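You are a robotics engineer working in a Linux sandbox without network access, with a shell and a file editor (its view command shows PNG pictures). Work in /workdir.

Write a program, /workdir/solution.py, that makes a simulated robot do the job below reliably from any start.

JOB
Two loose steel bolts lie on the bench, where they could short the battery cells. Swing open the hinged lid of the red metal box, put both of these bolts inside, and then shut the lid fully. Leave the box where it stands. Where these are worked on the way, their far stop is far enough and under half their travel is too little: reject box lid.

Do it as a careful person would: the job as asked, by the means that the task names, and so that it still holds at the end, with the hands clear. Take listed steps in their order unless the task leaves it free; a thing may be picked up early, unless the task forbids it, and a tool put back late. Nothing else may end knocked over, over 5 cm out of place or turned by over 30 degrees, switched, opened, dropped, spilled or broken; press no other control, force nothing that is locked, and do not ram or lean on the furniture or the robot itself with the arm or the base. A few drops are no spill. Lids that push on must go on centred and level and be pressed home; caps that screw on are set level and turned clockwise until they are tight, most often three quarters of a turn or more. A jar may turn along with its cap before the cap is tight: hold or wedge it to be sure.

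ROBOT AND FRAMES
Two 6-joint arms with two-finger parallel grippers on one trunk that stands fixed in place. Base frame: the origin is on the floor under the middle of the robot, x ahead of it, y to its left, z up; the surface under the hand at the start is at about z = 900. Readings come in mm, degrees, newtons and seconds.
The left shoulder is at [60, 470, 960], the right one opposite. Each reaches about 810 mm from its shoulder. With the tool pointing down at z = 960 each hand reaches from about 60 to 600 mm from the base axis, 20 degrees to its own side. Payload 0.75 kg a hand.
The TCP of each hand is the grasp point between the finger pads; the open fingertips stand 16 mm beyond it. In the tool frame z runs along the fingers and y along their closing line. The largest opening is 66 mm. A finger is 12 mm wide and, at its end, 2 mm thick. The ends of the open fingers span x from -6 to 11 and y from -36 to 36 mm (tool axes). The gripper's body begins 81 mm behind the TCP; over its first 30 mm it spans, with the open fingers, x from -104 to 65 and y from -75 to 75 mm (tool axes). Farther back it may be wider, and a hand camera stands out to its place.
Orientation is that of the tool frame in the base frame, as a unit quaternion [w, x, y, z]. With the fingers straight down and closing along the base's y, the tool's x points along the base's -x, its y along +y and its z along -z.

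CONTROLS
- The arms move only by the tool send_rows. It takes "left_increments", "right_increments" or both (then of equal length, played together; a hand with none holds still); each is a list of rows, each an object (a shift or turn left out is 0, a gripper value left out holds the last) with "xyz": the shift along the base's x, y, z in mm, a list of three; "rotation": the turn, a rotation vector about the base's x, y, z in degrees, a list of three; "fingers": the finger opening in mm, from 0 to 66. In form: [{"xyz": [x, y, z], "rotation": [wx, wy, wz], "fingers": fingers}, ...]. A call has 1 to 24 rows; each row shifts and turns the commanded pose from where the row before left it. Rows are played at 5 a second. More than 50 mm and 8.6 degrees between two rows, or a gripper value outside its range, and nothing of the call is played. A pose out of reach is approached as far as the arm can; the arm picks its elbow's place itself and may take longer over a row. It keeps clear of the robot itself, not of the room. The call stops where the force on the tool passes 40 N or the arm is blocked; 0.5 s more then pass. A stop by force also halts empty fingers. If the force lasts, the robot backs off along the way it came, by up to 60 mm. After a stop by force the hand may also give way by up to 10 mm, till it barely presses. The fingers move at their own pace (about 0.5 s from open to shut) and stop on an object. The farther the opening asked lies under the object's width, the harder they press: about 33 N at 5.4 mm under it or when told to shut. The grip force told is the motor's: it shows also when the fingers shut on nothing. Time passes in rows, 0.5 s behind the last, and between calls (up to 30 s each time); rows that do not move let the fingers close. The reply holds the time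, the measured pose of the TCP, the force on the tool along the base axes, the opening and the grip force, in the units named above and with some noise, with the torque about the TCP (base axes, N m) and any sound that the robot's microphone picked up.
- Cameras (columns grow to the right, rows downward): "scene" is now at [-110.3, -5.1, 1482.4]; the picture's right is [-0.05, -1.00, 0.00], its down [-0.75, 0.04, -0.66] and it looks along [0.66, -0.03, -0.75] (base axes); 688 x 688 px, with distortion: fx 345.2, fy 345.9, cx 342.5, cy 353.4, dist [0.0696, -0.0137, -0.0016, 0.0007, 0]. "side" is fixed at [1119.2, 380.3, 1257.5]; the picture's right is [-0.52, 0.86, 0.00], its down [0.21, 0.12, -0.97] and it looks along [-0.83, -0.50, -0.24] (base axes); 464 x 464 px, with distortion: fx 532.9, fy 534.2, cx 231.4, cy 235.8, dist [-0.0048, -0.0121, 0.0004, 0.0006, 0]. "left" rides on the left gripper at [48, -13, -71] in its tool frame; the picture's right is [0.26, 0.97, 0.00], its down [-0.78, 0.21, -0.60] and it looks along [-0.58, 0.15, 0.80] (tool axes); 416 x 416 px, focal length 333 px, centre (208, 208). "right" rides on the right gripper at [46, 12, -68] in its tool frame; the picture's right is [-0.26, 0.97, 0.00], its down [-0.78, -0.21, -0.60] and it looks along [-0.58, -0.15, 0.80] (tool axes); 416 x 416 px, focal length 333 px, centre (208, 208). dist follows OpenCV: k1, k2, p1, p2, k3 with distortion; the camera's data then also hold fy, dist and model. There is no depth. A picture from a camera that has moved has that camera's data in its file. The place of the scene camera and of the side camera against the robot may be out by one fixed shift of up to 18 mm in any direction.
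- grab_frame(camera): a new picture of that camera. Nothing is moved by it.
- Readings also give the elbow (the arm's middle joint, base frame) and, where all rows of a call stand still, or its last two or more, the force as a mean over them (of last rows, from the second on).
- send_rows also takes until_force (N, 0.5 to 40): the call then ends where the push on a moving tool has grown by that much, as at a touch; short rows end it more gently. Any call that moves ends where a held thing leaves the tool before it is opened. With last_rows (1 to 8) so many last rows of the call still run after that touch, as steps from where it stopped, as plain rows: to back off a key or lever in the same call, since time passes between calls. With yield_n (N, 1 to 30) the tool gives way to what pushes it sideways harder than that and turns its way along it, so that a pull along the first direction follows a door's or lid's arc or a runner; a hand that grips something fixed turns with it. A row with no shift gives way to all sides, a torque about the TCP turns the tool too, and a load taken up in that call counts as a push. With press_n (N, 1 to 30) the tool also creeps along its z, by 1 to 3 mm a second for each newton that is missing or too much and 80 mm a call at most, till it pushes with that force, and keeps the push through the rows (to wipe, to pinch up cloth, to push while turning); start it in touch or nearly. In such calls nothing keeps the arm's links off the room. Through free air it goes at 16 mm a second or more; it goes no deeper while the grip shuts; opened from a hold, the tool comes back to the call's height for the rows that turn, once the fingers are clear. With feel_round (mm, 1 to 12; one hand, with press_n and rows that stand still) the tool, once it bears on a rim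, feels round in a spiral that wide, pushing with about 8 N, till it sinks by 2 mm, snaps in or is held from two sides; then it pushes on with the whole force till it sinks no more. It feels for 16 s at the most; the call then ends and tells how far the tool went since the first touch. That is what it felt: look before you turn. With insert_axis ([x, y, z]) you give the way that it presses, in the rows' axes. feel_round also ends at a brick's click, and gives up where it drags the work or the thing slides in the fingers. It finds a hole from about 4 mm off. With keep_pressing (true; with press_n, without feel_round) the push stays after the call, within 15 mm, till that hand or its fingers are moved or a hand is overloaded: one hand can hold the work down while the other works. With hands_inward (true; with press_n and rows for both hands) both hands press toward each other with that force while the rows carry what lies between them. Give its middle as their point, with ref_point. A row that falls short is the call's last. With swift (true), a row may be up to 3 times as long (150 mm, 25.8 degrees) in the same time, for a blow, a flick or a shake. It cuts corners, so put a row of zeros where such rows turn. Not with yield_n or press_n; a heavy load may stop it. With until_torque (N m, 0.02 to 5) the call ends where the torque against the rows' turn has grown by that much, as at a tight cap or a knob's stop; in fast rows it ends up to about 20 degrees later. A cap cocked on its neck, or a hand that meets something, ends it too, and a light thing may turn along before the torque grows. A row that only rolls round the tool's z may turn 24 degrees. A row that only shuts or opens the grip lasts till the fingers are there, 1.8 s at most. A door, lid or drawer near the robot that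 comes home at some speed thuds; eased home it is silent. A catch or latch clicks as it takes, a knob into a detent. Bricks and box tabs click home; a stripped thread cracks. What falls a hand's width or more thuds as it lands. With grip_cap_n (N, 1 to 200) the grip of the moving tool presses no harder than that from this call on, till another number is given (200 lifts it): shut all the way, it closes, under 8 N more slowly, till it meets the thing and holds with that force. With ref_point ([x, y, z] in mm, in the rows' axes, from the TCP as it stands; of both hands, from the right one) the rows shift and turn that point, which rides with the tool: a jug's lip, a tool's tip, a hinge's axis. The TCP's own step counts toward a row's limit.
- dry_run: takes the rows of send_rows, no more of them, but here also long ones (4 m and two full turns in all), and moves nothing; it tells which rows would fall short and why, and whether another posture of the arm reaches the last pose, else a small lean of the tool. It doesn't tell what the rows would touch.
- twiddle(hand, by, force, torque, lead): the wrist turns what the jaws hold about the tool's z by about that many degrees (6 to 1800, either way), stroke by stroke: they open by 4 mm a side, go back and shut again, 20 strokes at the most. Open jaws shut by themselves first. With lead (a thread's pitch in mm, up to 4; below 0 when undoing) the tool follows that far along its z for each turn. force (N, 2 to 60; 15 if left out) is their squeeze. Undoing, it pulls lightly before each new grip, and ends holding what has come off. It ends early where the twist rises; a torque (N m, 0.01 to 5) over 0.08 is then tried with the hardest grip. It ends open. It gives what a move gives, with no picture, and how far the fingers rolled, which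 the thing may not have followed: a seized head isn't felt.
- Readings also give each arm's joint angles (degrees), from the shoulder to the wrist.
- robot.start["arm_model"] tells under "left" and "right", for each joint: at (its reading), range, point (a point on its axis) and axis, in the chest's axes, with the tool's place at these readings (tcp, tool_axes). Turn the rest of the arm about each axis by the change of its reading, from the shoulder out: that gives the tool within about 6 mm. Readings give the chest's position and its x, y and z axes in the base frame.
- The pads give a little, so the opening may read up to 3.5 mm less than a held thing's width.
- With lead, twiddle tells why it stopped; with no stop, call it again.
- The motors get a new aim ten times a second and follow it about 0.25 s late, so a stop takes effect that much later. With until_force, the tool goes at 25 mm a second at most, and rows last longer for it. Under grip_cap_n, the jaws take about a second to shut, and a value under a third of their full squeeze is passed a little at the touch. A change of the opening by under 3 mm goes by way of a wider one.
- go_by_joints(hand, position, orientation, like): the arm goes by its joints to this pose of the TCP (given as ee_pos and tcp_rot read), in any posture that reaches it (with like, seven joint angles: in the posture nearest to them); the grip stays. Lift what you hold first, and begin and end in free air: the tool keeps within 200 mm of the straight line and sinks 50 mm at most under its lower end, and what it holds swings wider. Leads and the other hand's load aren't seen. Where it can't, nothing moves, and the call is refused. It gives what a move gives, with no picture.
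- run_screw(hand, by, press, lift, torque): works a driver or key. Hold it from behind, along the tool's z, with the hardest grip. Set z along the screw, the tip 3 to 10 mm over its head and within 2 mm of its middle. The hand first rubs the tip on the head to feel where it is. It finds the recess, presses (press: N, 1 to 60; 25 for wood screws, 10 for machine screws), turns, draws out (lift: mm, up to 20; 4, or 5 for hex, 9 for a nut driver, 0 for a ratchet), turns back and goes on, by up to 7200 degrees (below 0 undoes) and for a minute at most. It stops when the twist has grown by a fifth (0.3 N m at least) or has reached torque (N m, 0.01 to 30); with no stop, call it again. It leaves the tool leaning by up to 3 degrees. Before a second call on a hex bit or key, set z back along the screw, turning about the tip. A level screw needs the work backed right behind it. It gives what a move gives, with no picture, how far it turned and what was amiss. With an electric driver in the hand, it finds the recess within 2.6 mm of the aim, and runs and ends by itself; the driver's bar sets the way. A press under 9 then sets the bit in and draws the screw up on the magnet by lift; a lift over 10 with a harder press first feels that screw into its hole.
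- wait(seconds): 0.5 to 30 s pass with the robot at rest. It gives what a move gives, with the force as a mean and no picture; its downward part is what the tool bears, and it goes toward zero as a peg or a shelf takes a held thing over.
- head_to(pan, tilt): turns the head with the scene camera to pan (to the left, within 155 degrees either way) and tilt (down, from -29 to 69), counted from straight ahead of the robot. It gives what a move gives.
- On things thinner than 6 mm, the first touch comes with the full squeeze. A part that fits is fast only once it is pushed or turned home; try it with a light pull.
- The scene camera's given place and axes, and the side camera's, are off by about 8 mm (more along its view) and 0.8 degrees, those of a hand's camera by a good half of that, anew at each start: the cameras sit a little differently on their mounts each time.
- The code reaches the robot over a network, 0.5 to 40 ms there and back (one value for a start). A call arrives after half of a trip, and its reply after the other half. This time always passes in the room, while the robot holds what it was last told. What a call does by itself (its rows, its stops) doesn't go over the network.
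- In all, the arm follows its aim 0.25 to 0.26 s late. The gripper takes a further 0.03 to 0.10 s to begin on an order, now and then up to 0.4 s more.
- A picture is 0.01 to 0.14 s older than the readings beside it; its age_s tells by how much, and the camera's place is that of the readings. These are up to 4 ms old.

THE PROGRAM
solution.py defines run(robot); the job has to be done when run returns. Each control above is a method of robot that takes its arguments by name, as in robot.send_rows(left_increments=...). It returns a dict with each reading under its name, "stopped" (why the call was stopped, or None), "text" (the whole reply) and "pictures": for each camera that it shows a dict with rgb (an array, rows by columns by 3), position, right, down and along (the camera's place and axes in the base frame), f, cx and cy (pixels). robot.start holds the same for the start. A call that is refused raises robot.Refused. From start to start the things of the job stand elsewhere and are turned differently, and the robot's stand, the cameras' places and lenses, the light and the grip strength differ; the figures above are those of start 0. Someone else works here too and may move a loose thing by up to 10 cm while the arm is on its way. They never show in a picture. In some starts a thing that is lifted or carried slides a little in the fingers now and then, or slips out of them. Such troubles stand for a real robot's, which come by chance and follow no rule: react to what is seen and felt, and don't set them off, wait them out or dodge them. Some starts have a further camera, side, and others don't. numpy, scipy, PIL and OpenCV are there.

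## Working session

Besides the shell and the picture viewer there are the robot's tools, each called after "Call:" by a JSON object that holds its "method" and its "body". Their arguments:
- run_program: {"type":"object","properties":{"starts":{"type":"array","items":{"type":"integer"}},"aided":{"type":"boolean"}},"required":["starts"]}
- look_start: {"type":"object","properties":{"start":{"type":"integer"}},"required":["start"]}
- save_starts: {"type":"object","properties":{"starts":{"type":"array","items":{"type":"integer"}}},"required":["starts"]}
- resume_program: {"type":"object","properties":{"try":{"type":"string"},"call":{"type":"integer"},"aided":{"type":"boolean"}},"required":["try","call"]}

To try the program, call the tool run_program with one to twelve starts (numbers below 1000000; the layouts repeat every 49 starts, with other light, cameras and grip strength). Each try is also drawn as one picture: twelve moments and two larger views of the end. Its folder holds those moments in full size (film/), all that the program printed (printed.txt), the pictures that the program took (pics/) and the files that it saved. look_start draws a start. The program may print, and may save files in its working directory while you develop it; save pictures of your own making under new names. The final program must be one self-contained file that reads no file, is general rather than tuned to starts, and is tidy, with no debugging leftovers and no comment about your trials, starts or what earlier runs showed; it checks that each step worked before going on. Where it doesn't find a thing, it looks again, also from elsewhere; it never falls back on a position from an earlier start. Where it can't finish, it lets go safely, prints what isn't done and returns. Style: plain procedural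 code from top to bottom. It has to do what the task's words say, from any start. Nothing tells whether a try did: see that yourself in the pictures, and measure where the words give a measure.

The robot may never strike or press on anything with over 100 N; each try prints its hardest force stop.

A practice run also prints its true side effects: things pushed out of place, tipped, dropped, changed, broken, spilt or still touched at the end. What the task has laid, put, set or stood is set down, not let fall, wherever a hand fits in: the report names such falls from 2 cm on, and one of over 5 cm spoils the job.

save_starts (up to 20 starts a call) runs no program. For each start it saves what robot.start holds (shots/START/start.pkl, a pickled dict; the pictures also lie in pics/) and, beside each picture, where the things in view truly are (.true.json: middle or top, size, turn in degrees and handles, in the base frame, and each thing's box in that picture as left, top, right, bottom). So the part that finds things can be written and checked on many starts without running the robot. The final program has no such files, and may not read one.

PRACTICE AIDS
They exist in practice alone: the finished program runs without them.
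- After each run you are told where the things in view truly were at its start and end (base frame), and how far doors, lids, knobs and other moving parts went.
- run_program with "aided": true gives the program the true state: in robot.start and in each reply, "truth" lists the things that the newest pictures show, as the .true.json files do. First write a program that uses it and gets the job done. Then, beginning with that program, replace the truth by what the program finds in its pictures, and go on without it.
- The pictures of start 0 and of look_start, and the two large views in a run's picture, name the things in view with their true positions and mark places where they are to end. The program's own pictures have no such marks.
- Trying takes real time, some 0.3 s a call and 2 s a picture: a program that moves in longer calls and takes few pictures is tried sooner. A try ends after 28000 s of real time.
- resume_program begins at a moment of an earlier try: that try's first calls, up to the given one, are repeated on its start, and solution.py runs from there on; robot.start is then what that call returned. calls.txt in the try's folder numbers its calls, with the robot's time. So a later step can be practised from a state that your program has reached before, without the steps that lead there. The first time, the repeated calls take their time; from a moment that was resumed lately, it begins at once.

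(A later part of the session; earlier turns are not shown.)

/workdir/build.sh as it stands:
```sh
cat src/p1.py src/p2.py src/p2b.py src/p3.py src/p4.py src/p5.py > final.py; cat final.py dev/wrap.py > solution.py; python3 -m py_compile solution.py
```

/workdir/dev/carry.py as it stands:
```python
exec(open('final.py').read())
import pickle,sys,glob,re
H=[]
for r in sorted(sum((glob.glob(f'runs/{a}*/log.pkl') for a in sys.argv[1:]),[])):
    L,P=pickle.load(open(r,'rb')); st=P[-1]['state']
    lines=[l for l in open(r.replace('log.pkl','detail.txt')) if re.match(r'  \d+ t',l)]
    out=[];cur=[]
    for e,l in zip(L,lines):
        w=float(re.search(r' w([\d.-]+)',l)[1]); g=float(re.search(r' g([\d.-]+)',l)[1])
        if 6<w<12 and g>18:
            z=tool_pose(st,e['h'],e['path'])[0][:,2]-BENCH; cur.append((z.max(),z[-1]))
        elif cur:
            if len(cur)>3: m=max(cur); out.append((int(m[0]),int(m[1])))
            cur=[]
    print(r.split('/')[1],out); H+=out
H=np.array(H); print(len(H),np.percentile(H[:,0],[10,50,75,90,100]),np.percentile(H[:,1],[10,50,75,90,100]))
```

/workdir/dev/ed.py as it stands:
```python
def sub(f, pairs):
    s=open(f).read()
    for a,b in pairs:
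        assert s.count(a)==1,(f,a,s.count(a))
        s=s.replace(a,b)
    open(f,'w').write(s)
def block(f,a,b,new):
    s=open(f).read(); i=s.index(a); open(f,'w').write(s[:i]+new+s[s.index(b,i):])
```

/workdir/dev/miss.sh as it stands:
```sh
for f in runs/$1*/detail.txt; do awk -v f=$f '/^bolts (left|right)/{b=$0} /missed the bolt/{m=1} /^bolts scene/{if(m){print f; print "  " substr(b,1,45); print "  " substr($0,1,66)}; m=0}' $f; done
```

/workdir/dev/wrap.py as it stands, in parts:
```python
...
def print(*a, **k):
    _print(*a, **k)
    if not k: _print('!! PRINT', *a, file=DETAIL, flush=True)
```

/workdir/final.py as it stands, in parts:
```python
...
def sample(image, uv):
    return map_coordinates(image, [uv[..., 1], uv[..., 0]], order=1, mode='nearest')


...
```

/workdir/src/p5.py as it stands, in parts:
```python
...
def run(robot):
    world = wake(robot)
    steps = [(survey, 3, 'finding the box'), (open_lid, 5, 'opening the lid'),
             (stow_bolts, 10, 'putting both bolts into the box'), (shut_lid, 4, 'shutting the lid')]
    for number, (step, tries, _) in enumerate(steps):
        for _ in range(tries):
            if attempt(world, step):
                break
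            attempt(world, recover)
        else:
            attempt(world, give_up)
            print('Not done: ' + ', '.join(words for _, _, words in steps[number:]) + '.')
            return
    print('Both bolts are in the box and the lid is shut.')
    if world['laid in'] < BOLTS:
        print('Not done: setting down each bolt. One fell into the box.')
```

Call:
{"method": "run_program", "body": {"starts": [49,52,54,56,58,59,60,61,63]}}

```text
start 49: the program ran to its end; ended at 422 s after 167 calls; force stops 0; side effects: none; picture: runs/019_start49/film.png
truly, at the start (base frame, mm): reject box lid middle [590.0, -45.0, 965.0], turned to -0.0 degrees (shut 0.0, open 105.0); bolt middle [546.0, 220.0, 909.0], turned -56.0 degrees; reject box middle [588.0, -43.0, 930.0], turned 41.0 degrees; bolt middle [428.0, 53.0, 909.0], turned -141.0 degrees; cleaning sponge middle [575.0, -315.0, 916.0]
truly, at the end (base frame, mm): reject box lid middle [587.0, -46.0, 965.0], turned to -0.0 degrees (shut 0.0, open 105.0); bolt middle [602.0, -35.0, 923.0], turned 143.0 degrees; reject box middle [585.0, -44.0, 930.0], turned 42.0 degrees; bolt middle [598.0, -45.0, 911.0], turned -62.0 degrees; cleaning sponge middle [575.0, -315.0, 916.0]; mode dial middle [660.0, -485.0, 962.0], turned to -0.0 degrees (shut -55.0, open 55.0); start button middle [650.0, -553.0, 955.0], slid to -0.0 (shut 0.0, open 4.0); air valve middle [652.0, 550.0, 954.0], turned to 0.0 degrees (shut 90.0, open 0.0); contact arm middle [726.0, -400.0, 1075.0], turned to 108.0 degrees (shut 0.0, open 108.0); upper bench drawer middle [395.0, 350.0, 745.0], slid to 0.0 (shut 0.0, open 290.0)
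truly, parts that move: reject box lid turns from 0 (shut) to 105 (open) degrees: -0 at the start, -0 to 105 on the way, -0 at the end; air valve turns from 90 (shut) to 0 (open) degrees: 0 at the start, 0 to 0 on the way, 0 at the end; upper bench drawer slides from 0 (shut) to 290 (open) mm: 0 at the start, 0 to 0 on the way, 0 at the end; contact arm turns from 0 (shut) to 108 (open) degrees: 108 at the start, 108 to 108 on the way, 108 at the end; bench scale tare button slides from 0 (shut) to 2 (open) mm: -0 at the start, -0 to -0 on the way, -0 at the end; mode dial turns from -55 (shut) to 55 (open) degrees: -0 at the start, -0 to -0 on the way, -0 at the end; start button slides from 0 (shut) to 4 (open) mm: -0 at the start, -0 to -0 on the way, -0 at the end; analyser power switch turns from 9 (shut) to -9 (open) degrees: 9 at the start, 9 to 9 on the way, 9 at the end
Both bolts are in the box and the lid is shut.
NOTES  cpu 68

start 52: the program ran to its end; ended at 349 s after 129 calls; force stops 0; side effects: none; picture: runs/019_start52/film.png
truly, at the start (base frame, mm): reject box lid middle [526.0, 43.0, 965.0], turned to -0.0 degrees (shut 0.0, open 105.0); bolt middle [499.0, 159.0, 909.0], turned -43.0 degrees; reject box middle [527.0, 40.0, 930.0], turned -157.0 degrees; bolt middle [277.0, 180.0, 909.0], turned -170.0 degrees; bench scale tare button middle [544.0, -645.0, 919.0], slid to -0.0 (shut 0.0, open 2.0); start button middle [650.0, -453.0, 955.0], slid to -0.0 (shut 0.0, open 4.0); mode dial middle [660.0, -385.0, 962.0], turned to -0.0 degrees (shut -55.0, open 55.0); bench scale middle [630.0, -590.0, 909.0], turned -90.0 degrees; cleaning sponge middle [575.0, -215.0, 916.0]; analyser power switch middle [702.0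, -453.0, 956.0], turned to 9.0 degrees (shut 9.0, open -9.0)
truly, at the end (base frame, mm): reject box lid middle [525.0, 35.0, 965.0], turned to -0.0 degrees (shut 0.0, open 105.0); bolt middle [529.0, 24.0, 913.0], turned -65.0 degrees; reject box middle [526.0, 32.0, 930.0], turned -158.0 degrees; bolt middle [524.0, -6.0, 917.0], turned 23.0 degrees; bench scale tare button middle [544.0, -645.0, 919.0], slid to -0.0 (shut 0.0, open 2.0); start button middle [650.0, -453.0, 955.0], slid to -0.0 (shut 0.0, open 4.0); mode dial middle [660.0, -385.0, 962.0], turned to -0.0 degrees (shut -55.0, open 55.0); bench scale middle [630.0, -590.0, 909.0], turned -90.0 degrees; upper bench drawer middle [395.0, 450.0, 745.0], slid to 0.0 (shut 0.0, open 290.0); cleaning sponge middle [575.0, -215.0, 916.0]
truly, parts that move: reject box lid turns from 0 (shut) to 105 (open) degrees: -0 at the start, -0 to 105 on the way, -0 at the end; bench scale tare button slides from 0 (shut) to 2 (open) mm: -0 at the start, -0 to -0 on the way, -0 at the end; start button slides from 0 (shut) to 4 (open) mm: -0 at the start, -0 to -0 on the way, -0 at the end; mode dial turns from -55 (shut) to 55 (open) degrees: -0 at the start, -0 to -0 on the way, -0 at the end; analyser power switch turns from 9 (shut) to -9 (open) degrees: 9 at the start, 9 to 9 on the way, 9 at the end; upper bench drawer slides from 0 (shut) to 290 (open) mm: 0 at the start, 0 to 0 on the way, 0 at the end; air valve turns from 90 (shut) to 0 (open) degrees: 0 at the start, 0 to 0 on the way, 0 at the end; contact arm turns from 0 (shut) to 108 (open) degrees: 108 at the start, 108 to 108 on the way, 108 at the end
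Both bolts are in the box and the lid is shut.
NOTES  cpu 74

start 54: the program ran to its end; ended at 467 s after 174 calls; force stops 0; side effects: none; picture: runs/019_start54/film.png
truly, at the start (base frame, mm): reject box lid middle [547.0, -56.0, 965.0], turned to -0.0 degrees (shut 0.0, open 105.0); bolt middle [487.0, 175.0, 909.0], turned -32.0 degrees; reject box middle [549.0, -54.0, 930.0], turned -34.0 degrees; bolt middle [388.0, 163.0, 909.0], turned 134.0 degrees; bench scale tare button middle [544.0, -745.0, 919.0], slid to -0.0 (shut 0.0, open 2.0); bench scale middle [630.0, -690.0, 909.0], turned -90.0 degrees; start button middle [650.0, -553.0, 955.0], slid to -0.0 (shut 0.0, open 4.0); upper bench drawer middle [395.0, 350.0, 745.0], slid to 0.0 (shut 0.0, open 290.0)
truly, at the end (base frame, mm): reject box lid middle [551.0, -50.0, 965.0], turned to -0.0 degrees (shut 0.0, open 105.0); bolt middle [556.0, -19.0, 919.0], turned 139.0 degrees; reject box middle [552.0, -47.0, 930.0], turned -35.0 degrees; bolt middle [539.0, -25.0, 913.0], turned 54.0 degrees; cleaning sponge middle [575.0, -315.0, 916.0]; air valve middle [652.0, 550.0, 954.0], turned to 0.0 degrees (shut 90.0, open 0.0); mode dial middle [660.0, -485.0, 962.0], turned to -0.0 degrees (shut -55.0, open 55.0); start button middle [650.0, -553.0, 955.0], slid to -0.0 (shut 0.0, open 4.0); upper bench drawer middle [395.0, 350.0, 745.0], slid to 0.0 (shut 0.0, open 290.0); bench scale tare button middle [544.0, -745.0, 919.0], slid to -0.0 (shut 0.0, open 2.0); contact arm middle [726.0, -400.0, 1075.0], turned to 108.0 degrees (shut 0.0, open 108.0)
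truly, parts that move: reject box lid turns from 0 (shut) to 105 (open) degrees: -0 at the start, -0 to 105 on the way, -0 at the end; bench scale tare button slides from 0 (shut) to 2 (open) mm: -0 at the start, -0 to -0 on the way, -0 at the end; start button slides from 0 (shut) to 4 (open) mm: -0 at the start, -0 to -0 on the way, -0 at the end; upper bench drawer slides from 0 (shut) to 290 (open) mm: 0 at the start, 0 to 0 on the way, 0 at the end; air valve turns from 90 (shut) to 0 (open) degrees: 0 at the start, 0 to 0 on the way, 0 at the end; mode dial turns from -55 (shut) to 55 (open) degrees: -0 at the start, -0 to -0 on the way, -0 at the end; contact arm turns from 0 (shut) to 108 (open) degrees: 108 at the start, 108 to 108 on the way, 108 at the end; analyser power switch turns from 9 (shut) to -9 (open) degrees: 9 at the start, 9 to 9 on the way, 9 at the end
Trouble: the fingers missed the bolt.
Both bolts are in the box and the lid is shut.
NOTES  cpu 108

start 56: the program ran to its end; ended at 442 s after 162 calls; force stops 0; side effects: bolt was let fall 2 cm into its place; picture: runs/019_start56/film.png
truly, at the start (base frame, mm): reject box lid middle [608.0, -110.0, 965.0], turned to -0.0 degrees (shut 0.0, open 105.0); bolt middle [573.0, 17.0, 909.0], turned -22.0 degrees; reject box middle [607.0, -113.0, 930.0], turned 153.0 degrees; bolt middle [430.0, 239.0, 909.0], turned 65.0 degrees; cleaning sponge middle [575.0, -315.0, 916.0]
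truly, at the end (base frame, mm): reject box lid middle [600.0, -115.0, 965.0], turned to -0.0 degrees (shut 0.0, open 105.0); bolt middle [623.0, -117.0, 913.0], turned 72.0 degrees; reject box middle [599.0, -118.0, 930.0], turned 156.0 degrees; bolt middle [609.0, -114.0, 917.0], turned 51.0 degrees; cleaning sponge middle [575.0, -315.0, 916.0]; mode dial middle [660.0, -485.0, 962.0], turned to -0.0 degrees (shut -55.0, open 55.0); start button middle [650.0, -553.0, 955.0], slid to -0.0 (shut 0.0, open 4.0); air valve middle [652.0, 550.0, 954.0], turned to 0.0 degrees (shut 90.0, open 0.0); bench scale tare button middle [544.0, -745.0, 919.0], slid to -0.0 (shut 0.0, open 2.0); contact arm middle [726.0, -400.0, 1075.0], turned to 108.0 degrees (shut 0.0, open 108.0); upper bench drawer middle [395.0, 350.0, 745.0], slid to 0.0 (shut 0.0, open 290.0)
truly, parts that move: reject box lid turns from 0 (shut) to 105 (open) degrees: -0 at the start, -0 to 105 on the way, -0 at the end; air valve turns from 90 (shut) to 0 (open) degrees: 0 at the start, 0 to 0 on the way, 0 at the end; upper bench drawer slides from 0 (shut) to 290 (open) mm: 0 at the start, 0 to 0 on the way, 0 at the end; mode dial turns from -55 (shut) to 55 (open) degrees: -0 at the start, -0 to -0 on the way, -0 at the end; start button slides from 0 (shut) to 4 (open) mm: -0 at the start, -0 to -0 on the way, -0 at the end; contact arm turns from 0 (shut) to 108 (open) degrees: 108 at the start, 108 to 108 on the way, 108 at the end; bench scale tare button slides from 0 (shut) to 2 (open) mm: -0 at the start, -0 to -0 on the way, -0 at the end; spray bottle trigger turns from 0 (shut) to 20 (open) degrees: -0 at the start, -0 to -0 on the way, -0 at the end
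Both bolts are in the box and the lid is shut.
NOTES  cpu 104

start 58: the program ran to its end; ended at 368 s after 136 calls; force stops 0; side effects: none; picture: runs/019_start58/film.png
truly, at the start (base frame, mm): reject box lid middle [648.0, 53.0, 965.0], turned to -0.0 degrees (shut 0.0, open 105.0); bolt middle [561.0, 248.0, 909.0], turned -102.0 degrees; reject box middle [646.0, 51.0, 930.0], turned 130.0 degrees; bolt middle [428.0, 3.0, 909.0], turned -42.0 degrees; cleaning sponge middle [625.0, -265.0, 916.0]
truly, at the end (base frame, mm): reject box lid middle [639.0, 52.0, 965.0], turned to -0.0 degrees (shut 0.0, open 105.0); bolt middle [632.0, 44.0, 913.0], turned -68.0 degrees; reject box middle [637.0, 50.0, 930.0], turned 131.0 degrees; bolt middle [636.0, 11.0, 912.0], turned 168.0 degrees; upper bench drawer middle [445.0, 400.0, 745.0], slid to 0.0 (shut 0.0, open 290.0); bench scale tare button middle [594.0, -695.0, 919.0], slid to -0.0 (shut 0.0, open 2.0)
truly, parts that move: reject box lid turns from 0 (shut) to 105 (open) degrees: -0 at the start, -0 to 105 on the way, -0 at the end; upper bench drawer slides from 0 (shut) to 290 (open) mm: 0 at the start, 0 to 0 on the way, 0 at the end; bench scale tare button slides from 0 (shut) to 2 (open) mm: -0 at the start, -0 to -0 on the way, -0 at the end; start button slides from 0 (shut) to 4 (open) mm: -0 at the start, -0 to -0 on the way, -0 at the end; contact arm turns from 0 (shut) to 108 (open) degrees: 108 at the start, 108 to 108 on the way, 108 at the end
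Both bolts are in the box and the lid is shut.
NOTES  cpu 85

start 59: the program ran to its end; ended at 468 s after 188 calls; force stops 0; side effects: none; picture: runs/019_start59/film.png
truly, at the start (base frame, mm): reject box lid middle [577.0, -161.0, 965.0], turned to -0.0 degrees (shut 0.0, open 105.0); bolt middle [636.0, 263.0, 909.0], turned -46.0 degrees; reject box middle [577.0, -158.0, 930.0], turned -7.0 degrees; bolt middle [491.0, 214.0, 909.0], turned 64.0 degrees; bench scale tare button middle [594.0, -695.0, 919.0], slid to -0.0 (shut 0.0, open 2.0)
truly, at the end (base frame, mm): reject box lid middle [580.0, -152.0, 965.0], turned to -0.0 degrees (shut 0.0, open 105.0); bolt middle [584.0, -148.0, 913.0], turned 89.0 degrees; reject box middle [580.0, -149.0, 930.0], turned -8.0 degrees; bolt middle [599.0, -153.0, 913.0], turned 99.0 degrees; bench scale tare button middle [594.0, -695.0, 919.0], slid to -0.0 (shut 0.0, open 2.0); upper bench drawer middle [445.0, 400.0, 745.0], slid to 0.0 (shut 0.0, open 290.0)
truly, parts that move: reject box lid turns from 0 (shut) to 105 (open) degrees: -0 at the start, -0 to 105 on the way, -0 at the end; bench scale tare button slides from 0 (shut) to 2 (open) mm: -0 at the start, -0 to -0 on the way, -0 at the end; upper bench drawer slides from 0 (shut) to 290 (open) mm: 0 at the start, 0 to 0 on the way, 0 at the end; start button slides from 0 (shut) to 4 (open) mm: -0 at the start, -0 to -0 on the way, -0 at the end; contact arm turns from 0 (shut) to 108 (open) degrees: 108 at the start, 108 to 108 on the way, 108 at the end; mode dial turns from -55 (shut) to 55 (open) degrees: -0 at the start, -0 to -0 on the way, -0 at the end; analyser power switch turns from 9 (shut) to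 -9 (open) degrees: 9 at the start, 9 to 9 on the way, 9 at the end; spray bottle trigger turns from 0 (shut) to 20 (open) degrees: -0 at the start, -0 to -0 on the way, -0 at the end
Both bolts are in the box and the lid is shut.
NOTES  cpu 72

start 60: the program ran to its end; ended at 437 s after 158 calls; force stops 0; side effects: none; picture: runs/019_start60/film.png
truly, at the start (base frame, mm): reject box lid middle [552.0, -53.0, 965.0], turned to -0.0 degrees (shut 0.0, open 105.0); bolt middle [444.0, 143.0, 909.0], turned 0.0 degrees; reject box middle [554.0, -55.0, 930.0], turned -126.0 degrees; bolt middle [356.0, 142.0, 909.0], turned 54.0 degrees
truly, at the end (base frame, mm): reject box lid middle [551.0, -55.0, 965.0], turned to -0.0 degrees (shut 0.0, open 105.0); bolt middle [574.0, -34.0, 913.0], turned -21.0 degrees; reject box middle [553.0, -57.0, 930.0], turned -127.0 degrees; bolt middle [568.0, -57.0, 913.0], turned 4.0 degrees; bench scale tare button middle [594.0, -695.0, 919.0], slid to -0.0 (shut 0.0, open 2.0); upper bench drawer middle [445.0, 400.0, 745.0], slid to 0.0 (shut 0.0, open 290.0)
truly, parts that move: reject box lid turns from 0 (shut) to 105 (open) degrees: -0 at the start, -0 to 105 on the way, -0 at the end; upper bench drawer slides from 0 (shut) to 290 (open) mm: 0 at the start, 0 to 0 on the way, 0 at the end; start button slides from 0 (shut) to 4 (open) mm: -0 at the start, -0 to -0 on the way, -0 at the end; bench scale tare button slides from 0 (shut) to 2 (open) mm: -0 at the start, -0 to -0 on the way, -0 at the end; contact arm turns from 0 (shut) to 108 (open) degrees: 108 at the start, 108 to 108 on the way, 108 at the end; mode dial turns from -55 (shut) to 55 (open) degrees: -0 at the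 start, -0 to -0 on the way, -0 at the end; analyser power switch turns from 9 (shut) to -9 (open) degrees: 9 at the start, 9 to 9 on the way, 9 at the end; air valve turns from 90 (shut) to 0 (open) degrees: 0 at the start, 0 to 0 on the way, 0 at the end
Both bolts are in the box and the lid is shut.
NOTES  cpu 90

start 61: the program ran to its end; ended at 381 s after 147 calls; force stops 0; side effects: none; picture: runs/019_start61/film.png
truly, at the start (base frame, mm): reject box lid middle [483.0, -21.0, 965.0], turned to -0.0 degrees (shut 0.0, open 105.0); bolt middle [647.0, 211.0, 909.0], turned -13.0 degrees; reject box middle [485.0, -19.0, 930.0], turned -37.0 degrees; bolt middle [338.0, 305.0, 909.0], turned -14.0 degrees; bench scale tare button middle [544.0, -645.0, 919.0], slid to -0.0 (shut 0.0, open 2.0); start button middle [650.0, -453.0, 955.0], slid to -0.0 (shut 0.0, open 4.0); mode dial middle [660.0, -385.0, 962.0], turned to -0.0 degrees (shut -55.0, open 55.0); bench scale middle [630.0, -590.0, 909.0], turned -90.0 degrees; cleaning sponge middle [575.0, -215.0, 916.0]; analyser power switch middle [702.0, -453.0, 956.0], turned to 9.0 degrees (shut 9.0, open -9.0)
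truly, at the end (base frame, mm): reject box lid middle [480.0, -15.0, 965.0], turned to -0.0 degrees (shut 0.0, open 105.0); bolt middle [471.0, -26.0, 910.0], turned -117.0 degrees; reject box middle [481.0, -12.0, 930.0], turned -38.0 degrees; bolt middle [495.0, -17.0, 913.0], turned -124.0 degrees; bench scale tare button middle [544.0, -645.0, 919.0], slid to -0.0 (shut 0.0, open 2.0); start button middle [650.0, -453.0, 955.0], slid to -0.0 (shut 0.0, open 4.0); mode dial middle [660.0, -385.0, 962.0], turned to -0.0 degrees (shut -55.0, open 55.0); upper bench drawer middle [395.0, 450.0, 745.0], slid to 0.0 (shut 0.0, open 290.0); bench scale middle [630.0, -590.0, 909.0], turned -90.0 degrees; cleaning sponge middle [575.0, -215.0, 916.0]; air valve middle [652.0, 650.0, 954.0], turned to 0.0 degrees (shut 90.0, open 0.0)
truly, parts that move: reject box lid turns from 0 (shut) to 105 (open) degrees: -0 at the start, -0 to 105 on the way, -0 at the end; bench scale tare button slides from 0 (shut) to 2 (open) mm: -0 at the start, -0 to -0 on the way, -0 at the end; start button slides from 0 (shut) to 4 (open) mm: -0 at the start, -0 to -0 on the way, -0 at the end; mode dial turns from -55 (shut) to 55 (open) degrees: -0 at the start, -0 to -0 on the way, -0 at the end; analyser power switch turns from 9 (shut) to -9 (open) degrees: 9 at the start, 9 to 9 on the way, 9 at the end; upper bench drawer slides from 0 (shut) to 290 (open) mm: 0 at the start, 0 to 0 on the way, 0 at the end; air valve turns from 90 (shut) to 0 (open) degrees: 0 at the start, 0 to 0 on the way, 0 at the end; contact arm turns from 0 (shut) to 108 (open) degrees: 108 at the start, 108 to 108 on the way, 108 at the end
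Trouble: the fingers missed the bolt.
Both bolts are in the box and the lid is shut.
NOTES  cpu 67

start 63: the program ran to its end; ended at 418 s after 162 calls; force stops 0; side effects: none; picture: runs/019_start63/film.png
truly, at the start (base frame, mm): reject box lid middle [458.0, -138.0, 965.0], turned to -0.0 degrees (shut 0.0, open 105.0); bolt middle [563.0, 220.0, 909.0], turned 40.0 degrees; reject box middle [458.0, -135.0, 930.0], turned -4.0 degrees; bolt middle [353.0, 102.0, 909.0], turned 61.0 degrees; cleaning sponge middle [575.0, -315.0, 916.0]
truly, at the end (base frame, mm): reject box lid middle [455.0, -129.0, 965.0], turned to -0.0 degrees (shut 0.0, open 105.0); bolt middle [441.0, -123.0, 913.0], turned 85.0 degrees; reject box middle [456.0, -126.0, 930.0], turned -5.0 degrees; bolt middle [466.0, -132.0, 913.0], turned -85.0 degrees; cleaning sponge middle [575.0, -315.0, 916.0]; mode dial middle [660.0, -485.0, 962.0], turned to -0.0 degrees (shut -55.0, open 55.0); start button middle [650.0, -553.0, 955.0], slid to -0.0 (shut 0.0, open 4.0); air valve middle [652.0, 550.0, 954.0], turned to 0.0 degrees (shut 90.0, open 0.0); contact arm middle [726.0, -400.0, 1075.0], turned to 108.0 degrees (shut 0.0, open 108.0); upper bench drawer middle [395.0, 350.0, 745.0], slid to 0.0 (shut 0.0, open 290.0)
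truly, parts that move: reject box lid turns from 0 (shut) to 105 (open) degrees: -0 at the start, -0 to 105 on the way, -0 at the end; air valve turns from 90 (shut) to 0 (open) degrees: 0 at the start, 0 to 0 on the way, 0 at the end; upper bench drawer slides from 0 (shut) to 290 (open) mm: 0 at the start, 0 to 0 on the way, 0 at the end; mode dial turns from -55 (shut) to 55 (open) degrees: -0 at the start, -0 to -0 on the way, -0 at the end; start button slides from 0 (shut) to 4 (open) mm: -0 at the start, -0 to -0 on the way, -0 at the end; contact arm turns from 0 (shut) to 108 (open) degrees: 108 at the start, 108 to 108 on the way, 108 at the end; bench scale tare button slides from 0 (shut) to 2 (open) mm: -0 at the start, -0 to -0 on the way, -0 at the end; analyser power switch turns from 9 (shut) to -9 (open) degrees: 9 at the start, 9 to 9 on the way, 9 at the end
Both bolts are in the box and the lid is shut.
NOTES  cpu 70
```

```bash
cd /workdir && python3 dev/carry.py 019; bash dev/miss.sh 019; awk 'length>120' final.py | wc -l; python3 -m pyflakes final.py 2>&1 | head; grep -nE "open\(|pickle|truth|imwrite|start [0-9]|trial|TODO" final.py; grep -n "^ *#" final.py | wc -l; python3 - <<'EOF'
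import ast,re
s=open('final.py').read(); t=ast.parse(s)
names=[n.name for n in t.body if isinstance(n,ast.FunctionDef)]+[x.id for n in t.body if isinstance(n,ast.Assign) for tt in n.targets for x in ast.walk(tt) if isinstance(x,ast.Name)]
print('unused',[n for n in names if len(re.findall(r'\b'+n+r'\b',s))<2])
EOF
```

```text
019_start49 [(246, 128), (90, 90), (226, 136)]
019_start52 [(119, 119), (128, 127)]
019_start54 [(119, 119), (86, 86), (148, 148)]
019_start56 [(180, 158), (90, 87), (176, 176)]
019_start58 [(137, 137), (241, 134)]
019_start59 [(85, 85), (231, 126), (86, 86), (190, 148)]
019_start60 [(115, 113), (94, 94), (133, 133)]
019_start61 [(205, 116), (206, 127)]
019_start63 [(251, 120), (97, 97), (232, 114)]
25 [ 87.6 137.  206.  237.4 251. ] [ 86.4 120.  134.  148.  176. ]
runs/019_start54/detail.txt
  bolts right [(0.8, [393, 163, 312]), (0.42, [
  bolts scene [(0.96, [479, 174, 144]), (0.96, [347, 87, 330]), (0.4
runs/019_start61/detail.txt
  bolts left [(0.81, [336, 310, 348]), (0.4, [3
  bolts scene [(0.8, [647, 213, 174]), (0.7, [293, 231, 132]), (0.31
0
python3.13: No module named pyflakes
877:def lid_is_open(world):
901:    if not lid_is_open(world):
924:    tried, box, was_open = list(unlike), the_box(world), lid_is_open(world)
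930:            if lid_is_open(world) != was_open:
1250:    if lid_is_open(world):
1258:    if not lid_is_open(world):
1282:    if lid_is_open(world):
28
unused []
```

```bash
cd /workdir && cat > /tmp/e.py <<'EOF'
exec(open('dev/ed.py').read())
sub('src/p5.py',[("'Not done: setting down each bolt. One fell into the box.'","'A bolt seems to have fallen into the box instead of being set down.'")])
EOF
python3 /tmp/e.py && bash build.sh && cp final.py solution.py && python3 -m py_compile solution.py && tail -22 solution.py && grep -n "^ *#" solution.py | cut -c1-135 && python3 -c "
import random; s=random.sample(range(100,1000000),12); print(s,[x%49 for x in s])"
```

```text
        return True
    except (Trouble, world['robot'].Refused) as trouble:
        print(f'Trouble: {trouble}.')
        return False


def run(robot):
    world = wake(robot)
    steps = [(survey, 3, 'finding the box'), (open_lid, 5, 'opening the lid'),
             (stow_bolts, 10, 'putting both bolts into the box'), (shut_lid, 4, 'shutting the lid')]
    for number, (step, tries, _) in enumerate(steps):
        for _ in range(tries):
            if attempt(world, step):
                break
            attempt(world, recover)
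        else:
            attempt(world, give_up)
            print('Not done: ' + ', '.join(words for _, _, words in steps[number:]) + '.')
            return
    print('Both bolts are in the box and the lid is shut.')
    if world['laid in'] < BOLTS:
        print('A bolt seems to have fallen into the box instead of being set down.')
18:# Size of a pixel in the views of the bench from above.
21:# Arms. Joints: waist, shoulder, elbow, forearm roll, wrist pitch, tool roll.
30:# Box frame: origin under its middle, x along the hinge, y toward the hinge.
31:# Lid frame: the same axes when shut, origin on the hinge.
39:# A bolt is [x, y, yaw, score]: the yaw points to its head, the score tells how much it looks like one.
42:# What the pictures refine. Arm: joint offsets, shift, camera turn. Scene camera: shift, turn.
43:# Box: x, y, yaw, lid angle.
52:# ---------------------------------------------------------------- geometry
137:# ---------------------------------------------------------------- seeing
145:# Patches on a bolt and beside it: from and to along it, from and to across it.
425:# ---------------------------------------------------------------- planning
427:# Points on the four edges of each shut finger, in the tool frame.
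432:# Rail, camera, camera bracket and wrist as balls: x, y, z, radius. A held bolt (a load) is given likewise.
439:# The joint motion that raises the hand: one degree at the shoulder.
441:# Plans that cost more than HOPELESS break a limit; up to BARELY they break just one, and by little.
570:    # Yaw, two leans, distance.
600:    # Turn against the bolt, two leans, side of the hand, straight run in, narrowing of the fingers.
626:    # Place, yaw, lean across the bolt.
648:    # Place in the box frame, yaw, two leans, straight run in.
723:    # Lean across the hinge (shut, midway, open), lean along it and its change, side of the hand, place on the bar.
729:# ---------------------------------------------------------------- moving
731:# How far each joint trails its command while it moves.
733:# Paces in mm a row, and grips in newtons.
864:# ---------------------------------------------------------------- looking
866:# Scores of bolt shapes.
902:        # The shut box looks the same turned half round, but for its handle.
1037:# ---------------------------------------------------------------- handling
1234:# ---------------------------------------------------------------- the job
[777397, 232477, 235357, 938017, 434154, 979892, 375371, 574288, 174017, 977263, 618326, 706449] [12, 21, 10, 10, 14, 39, 31, 8, 18, 7, 44, 16]
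```

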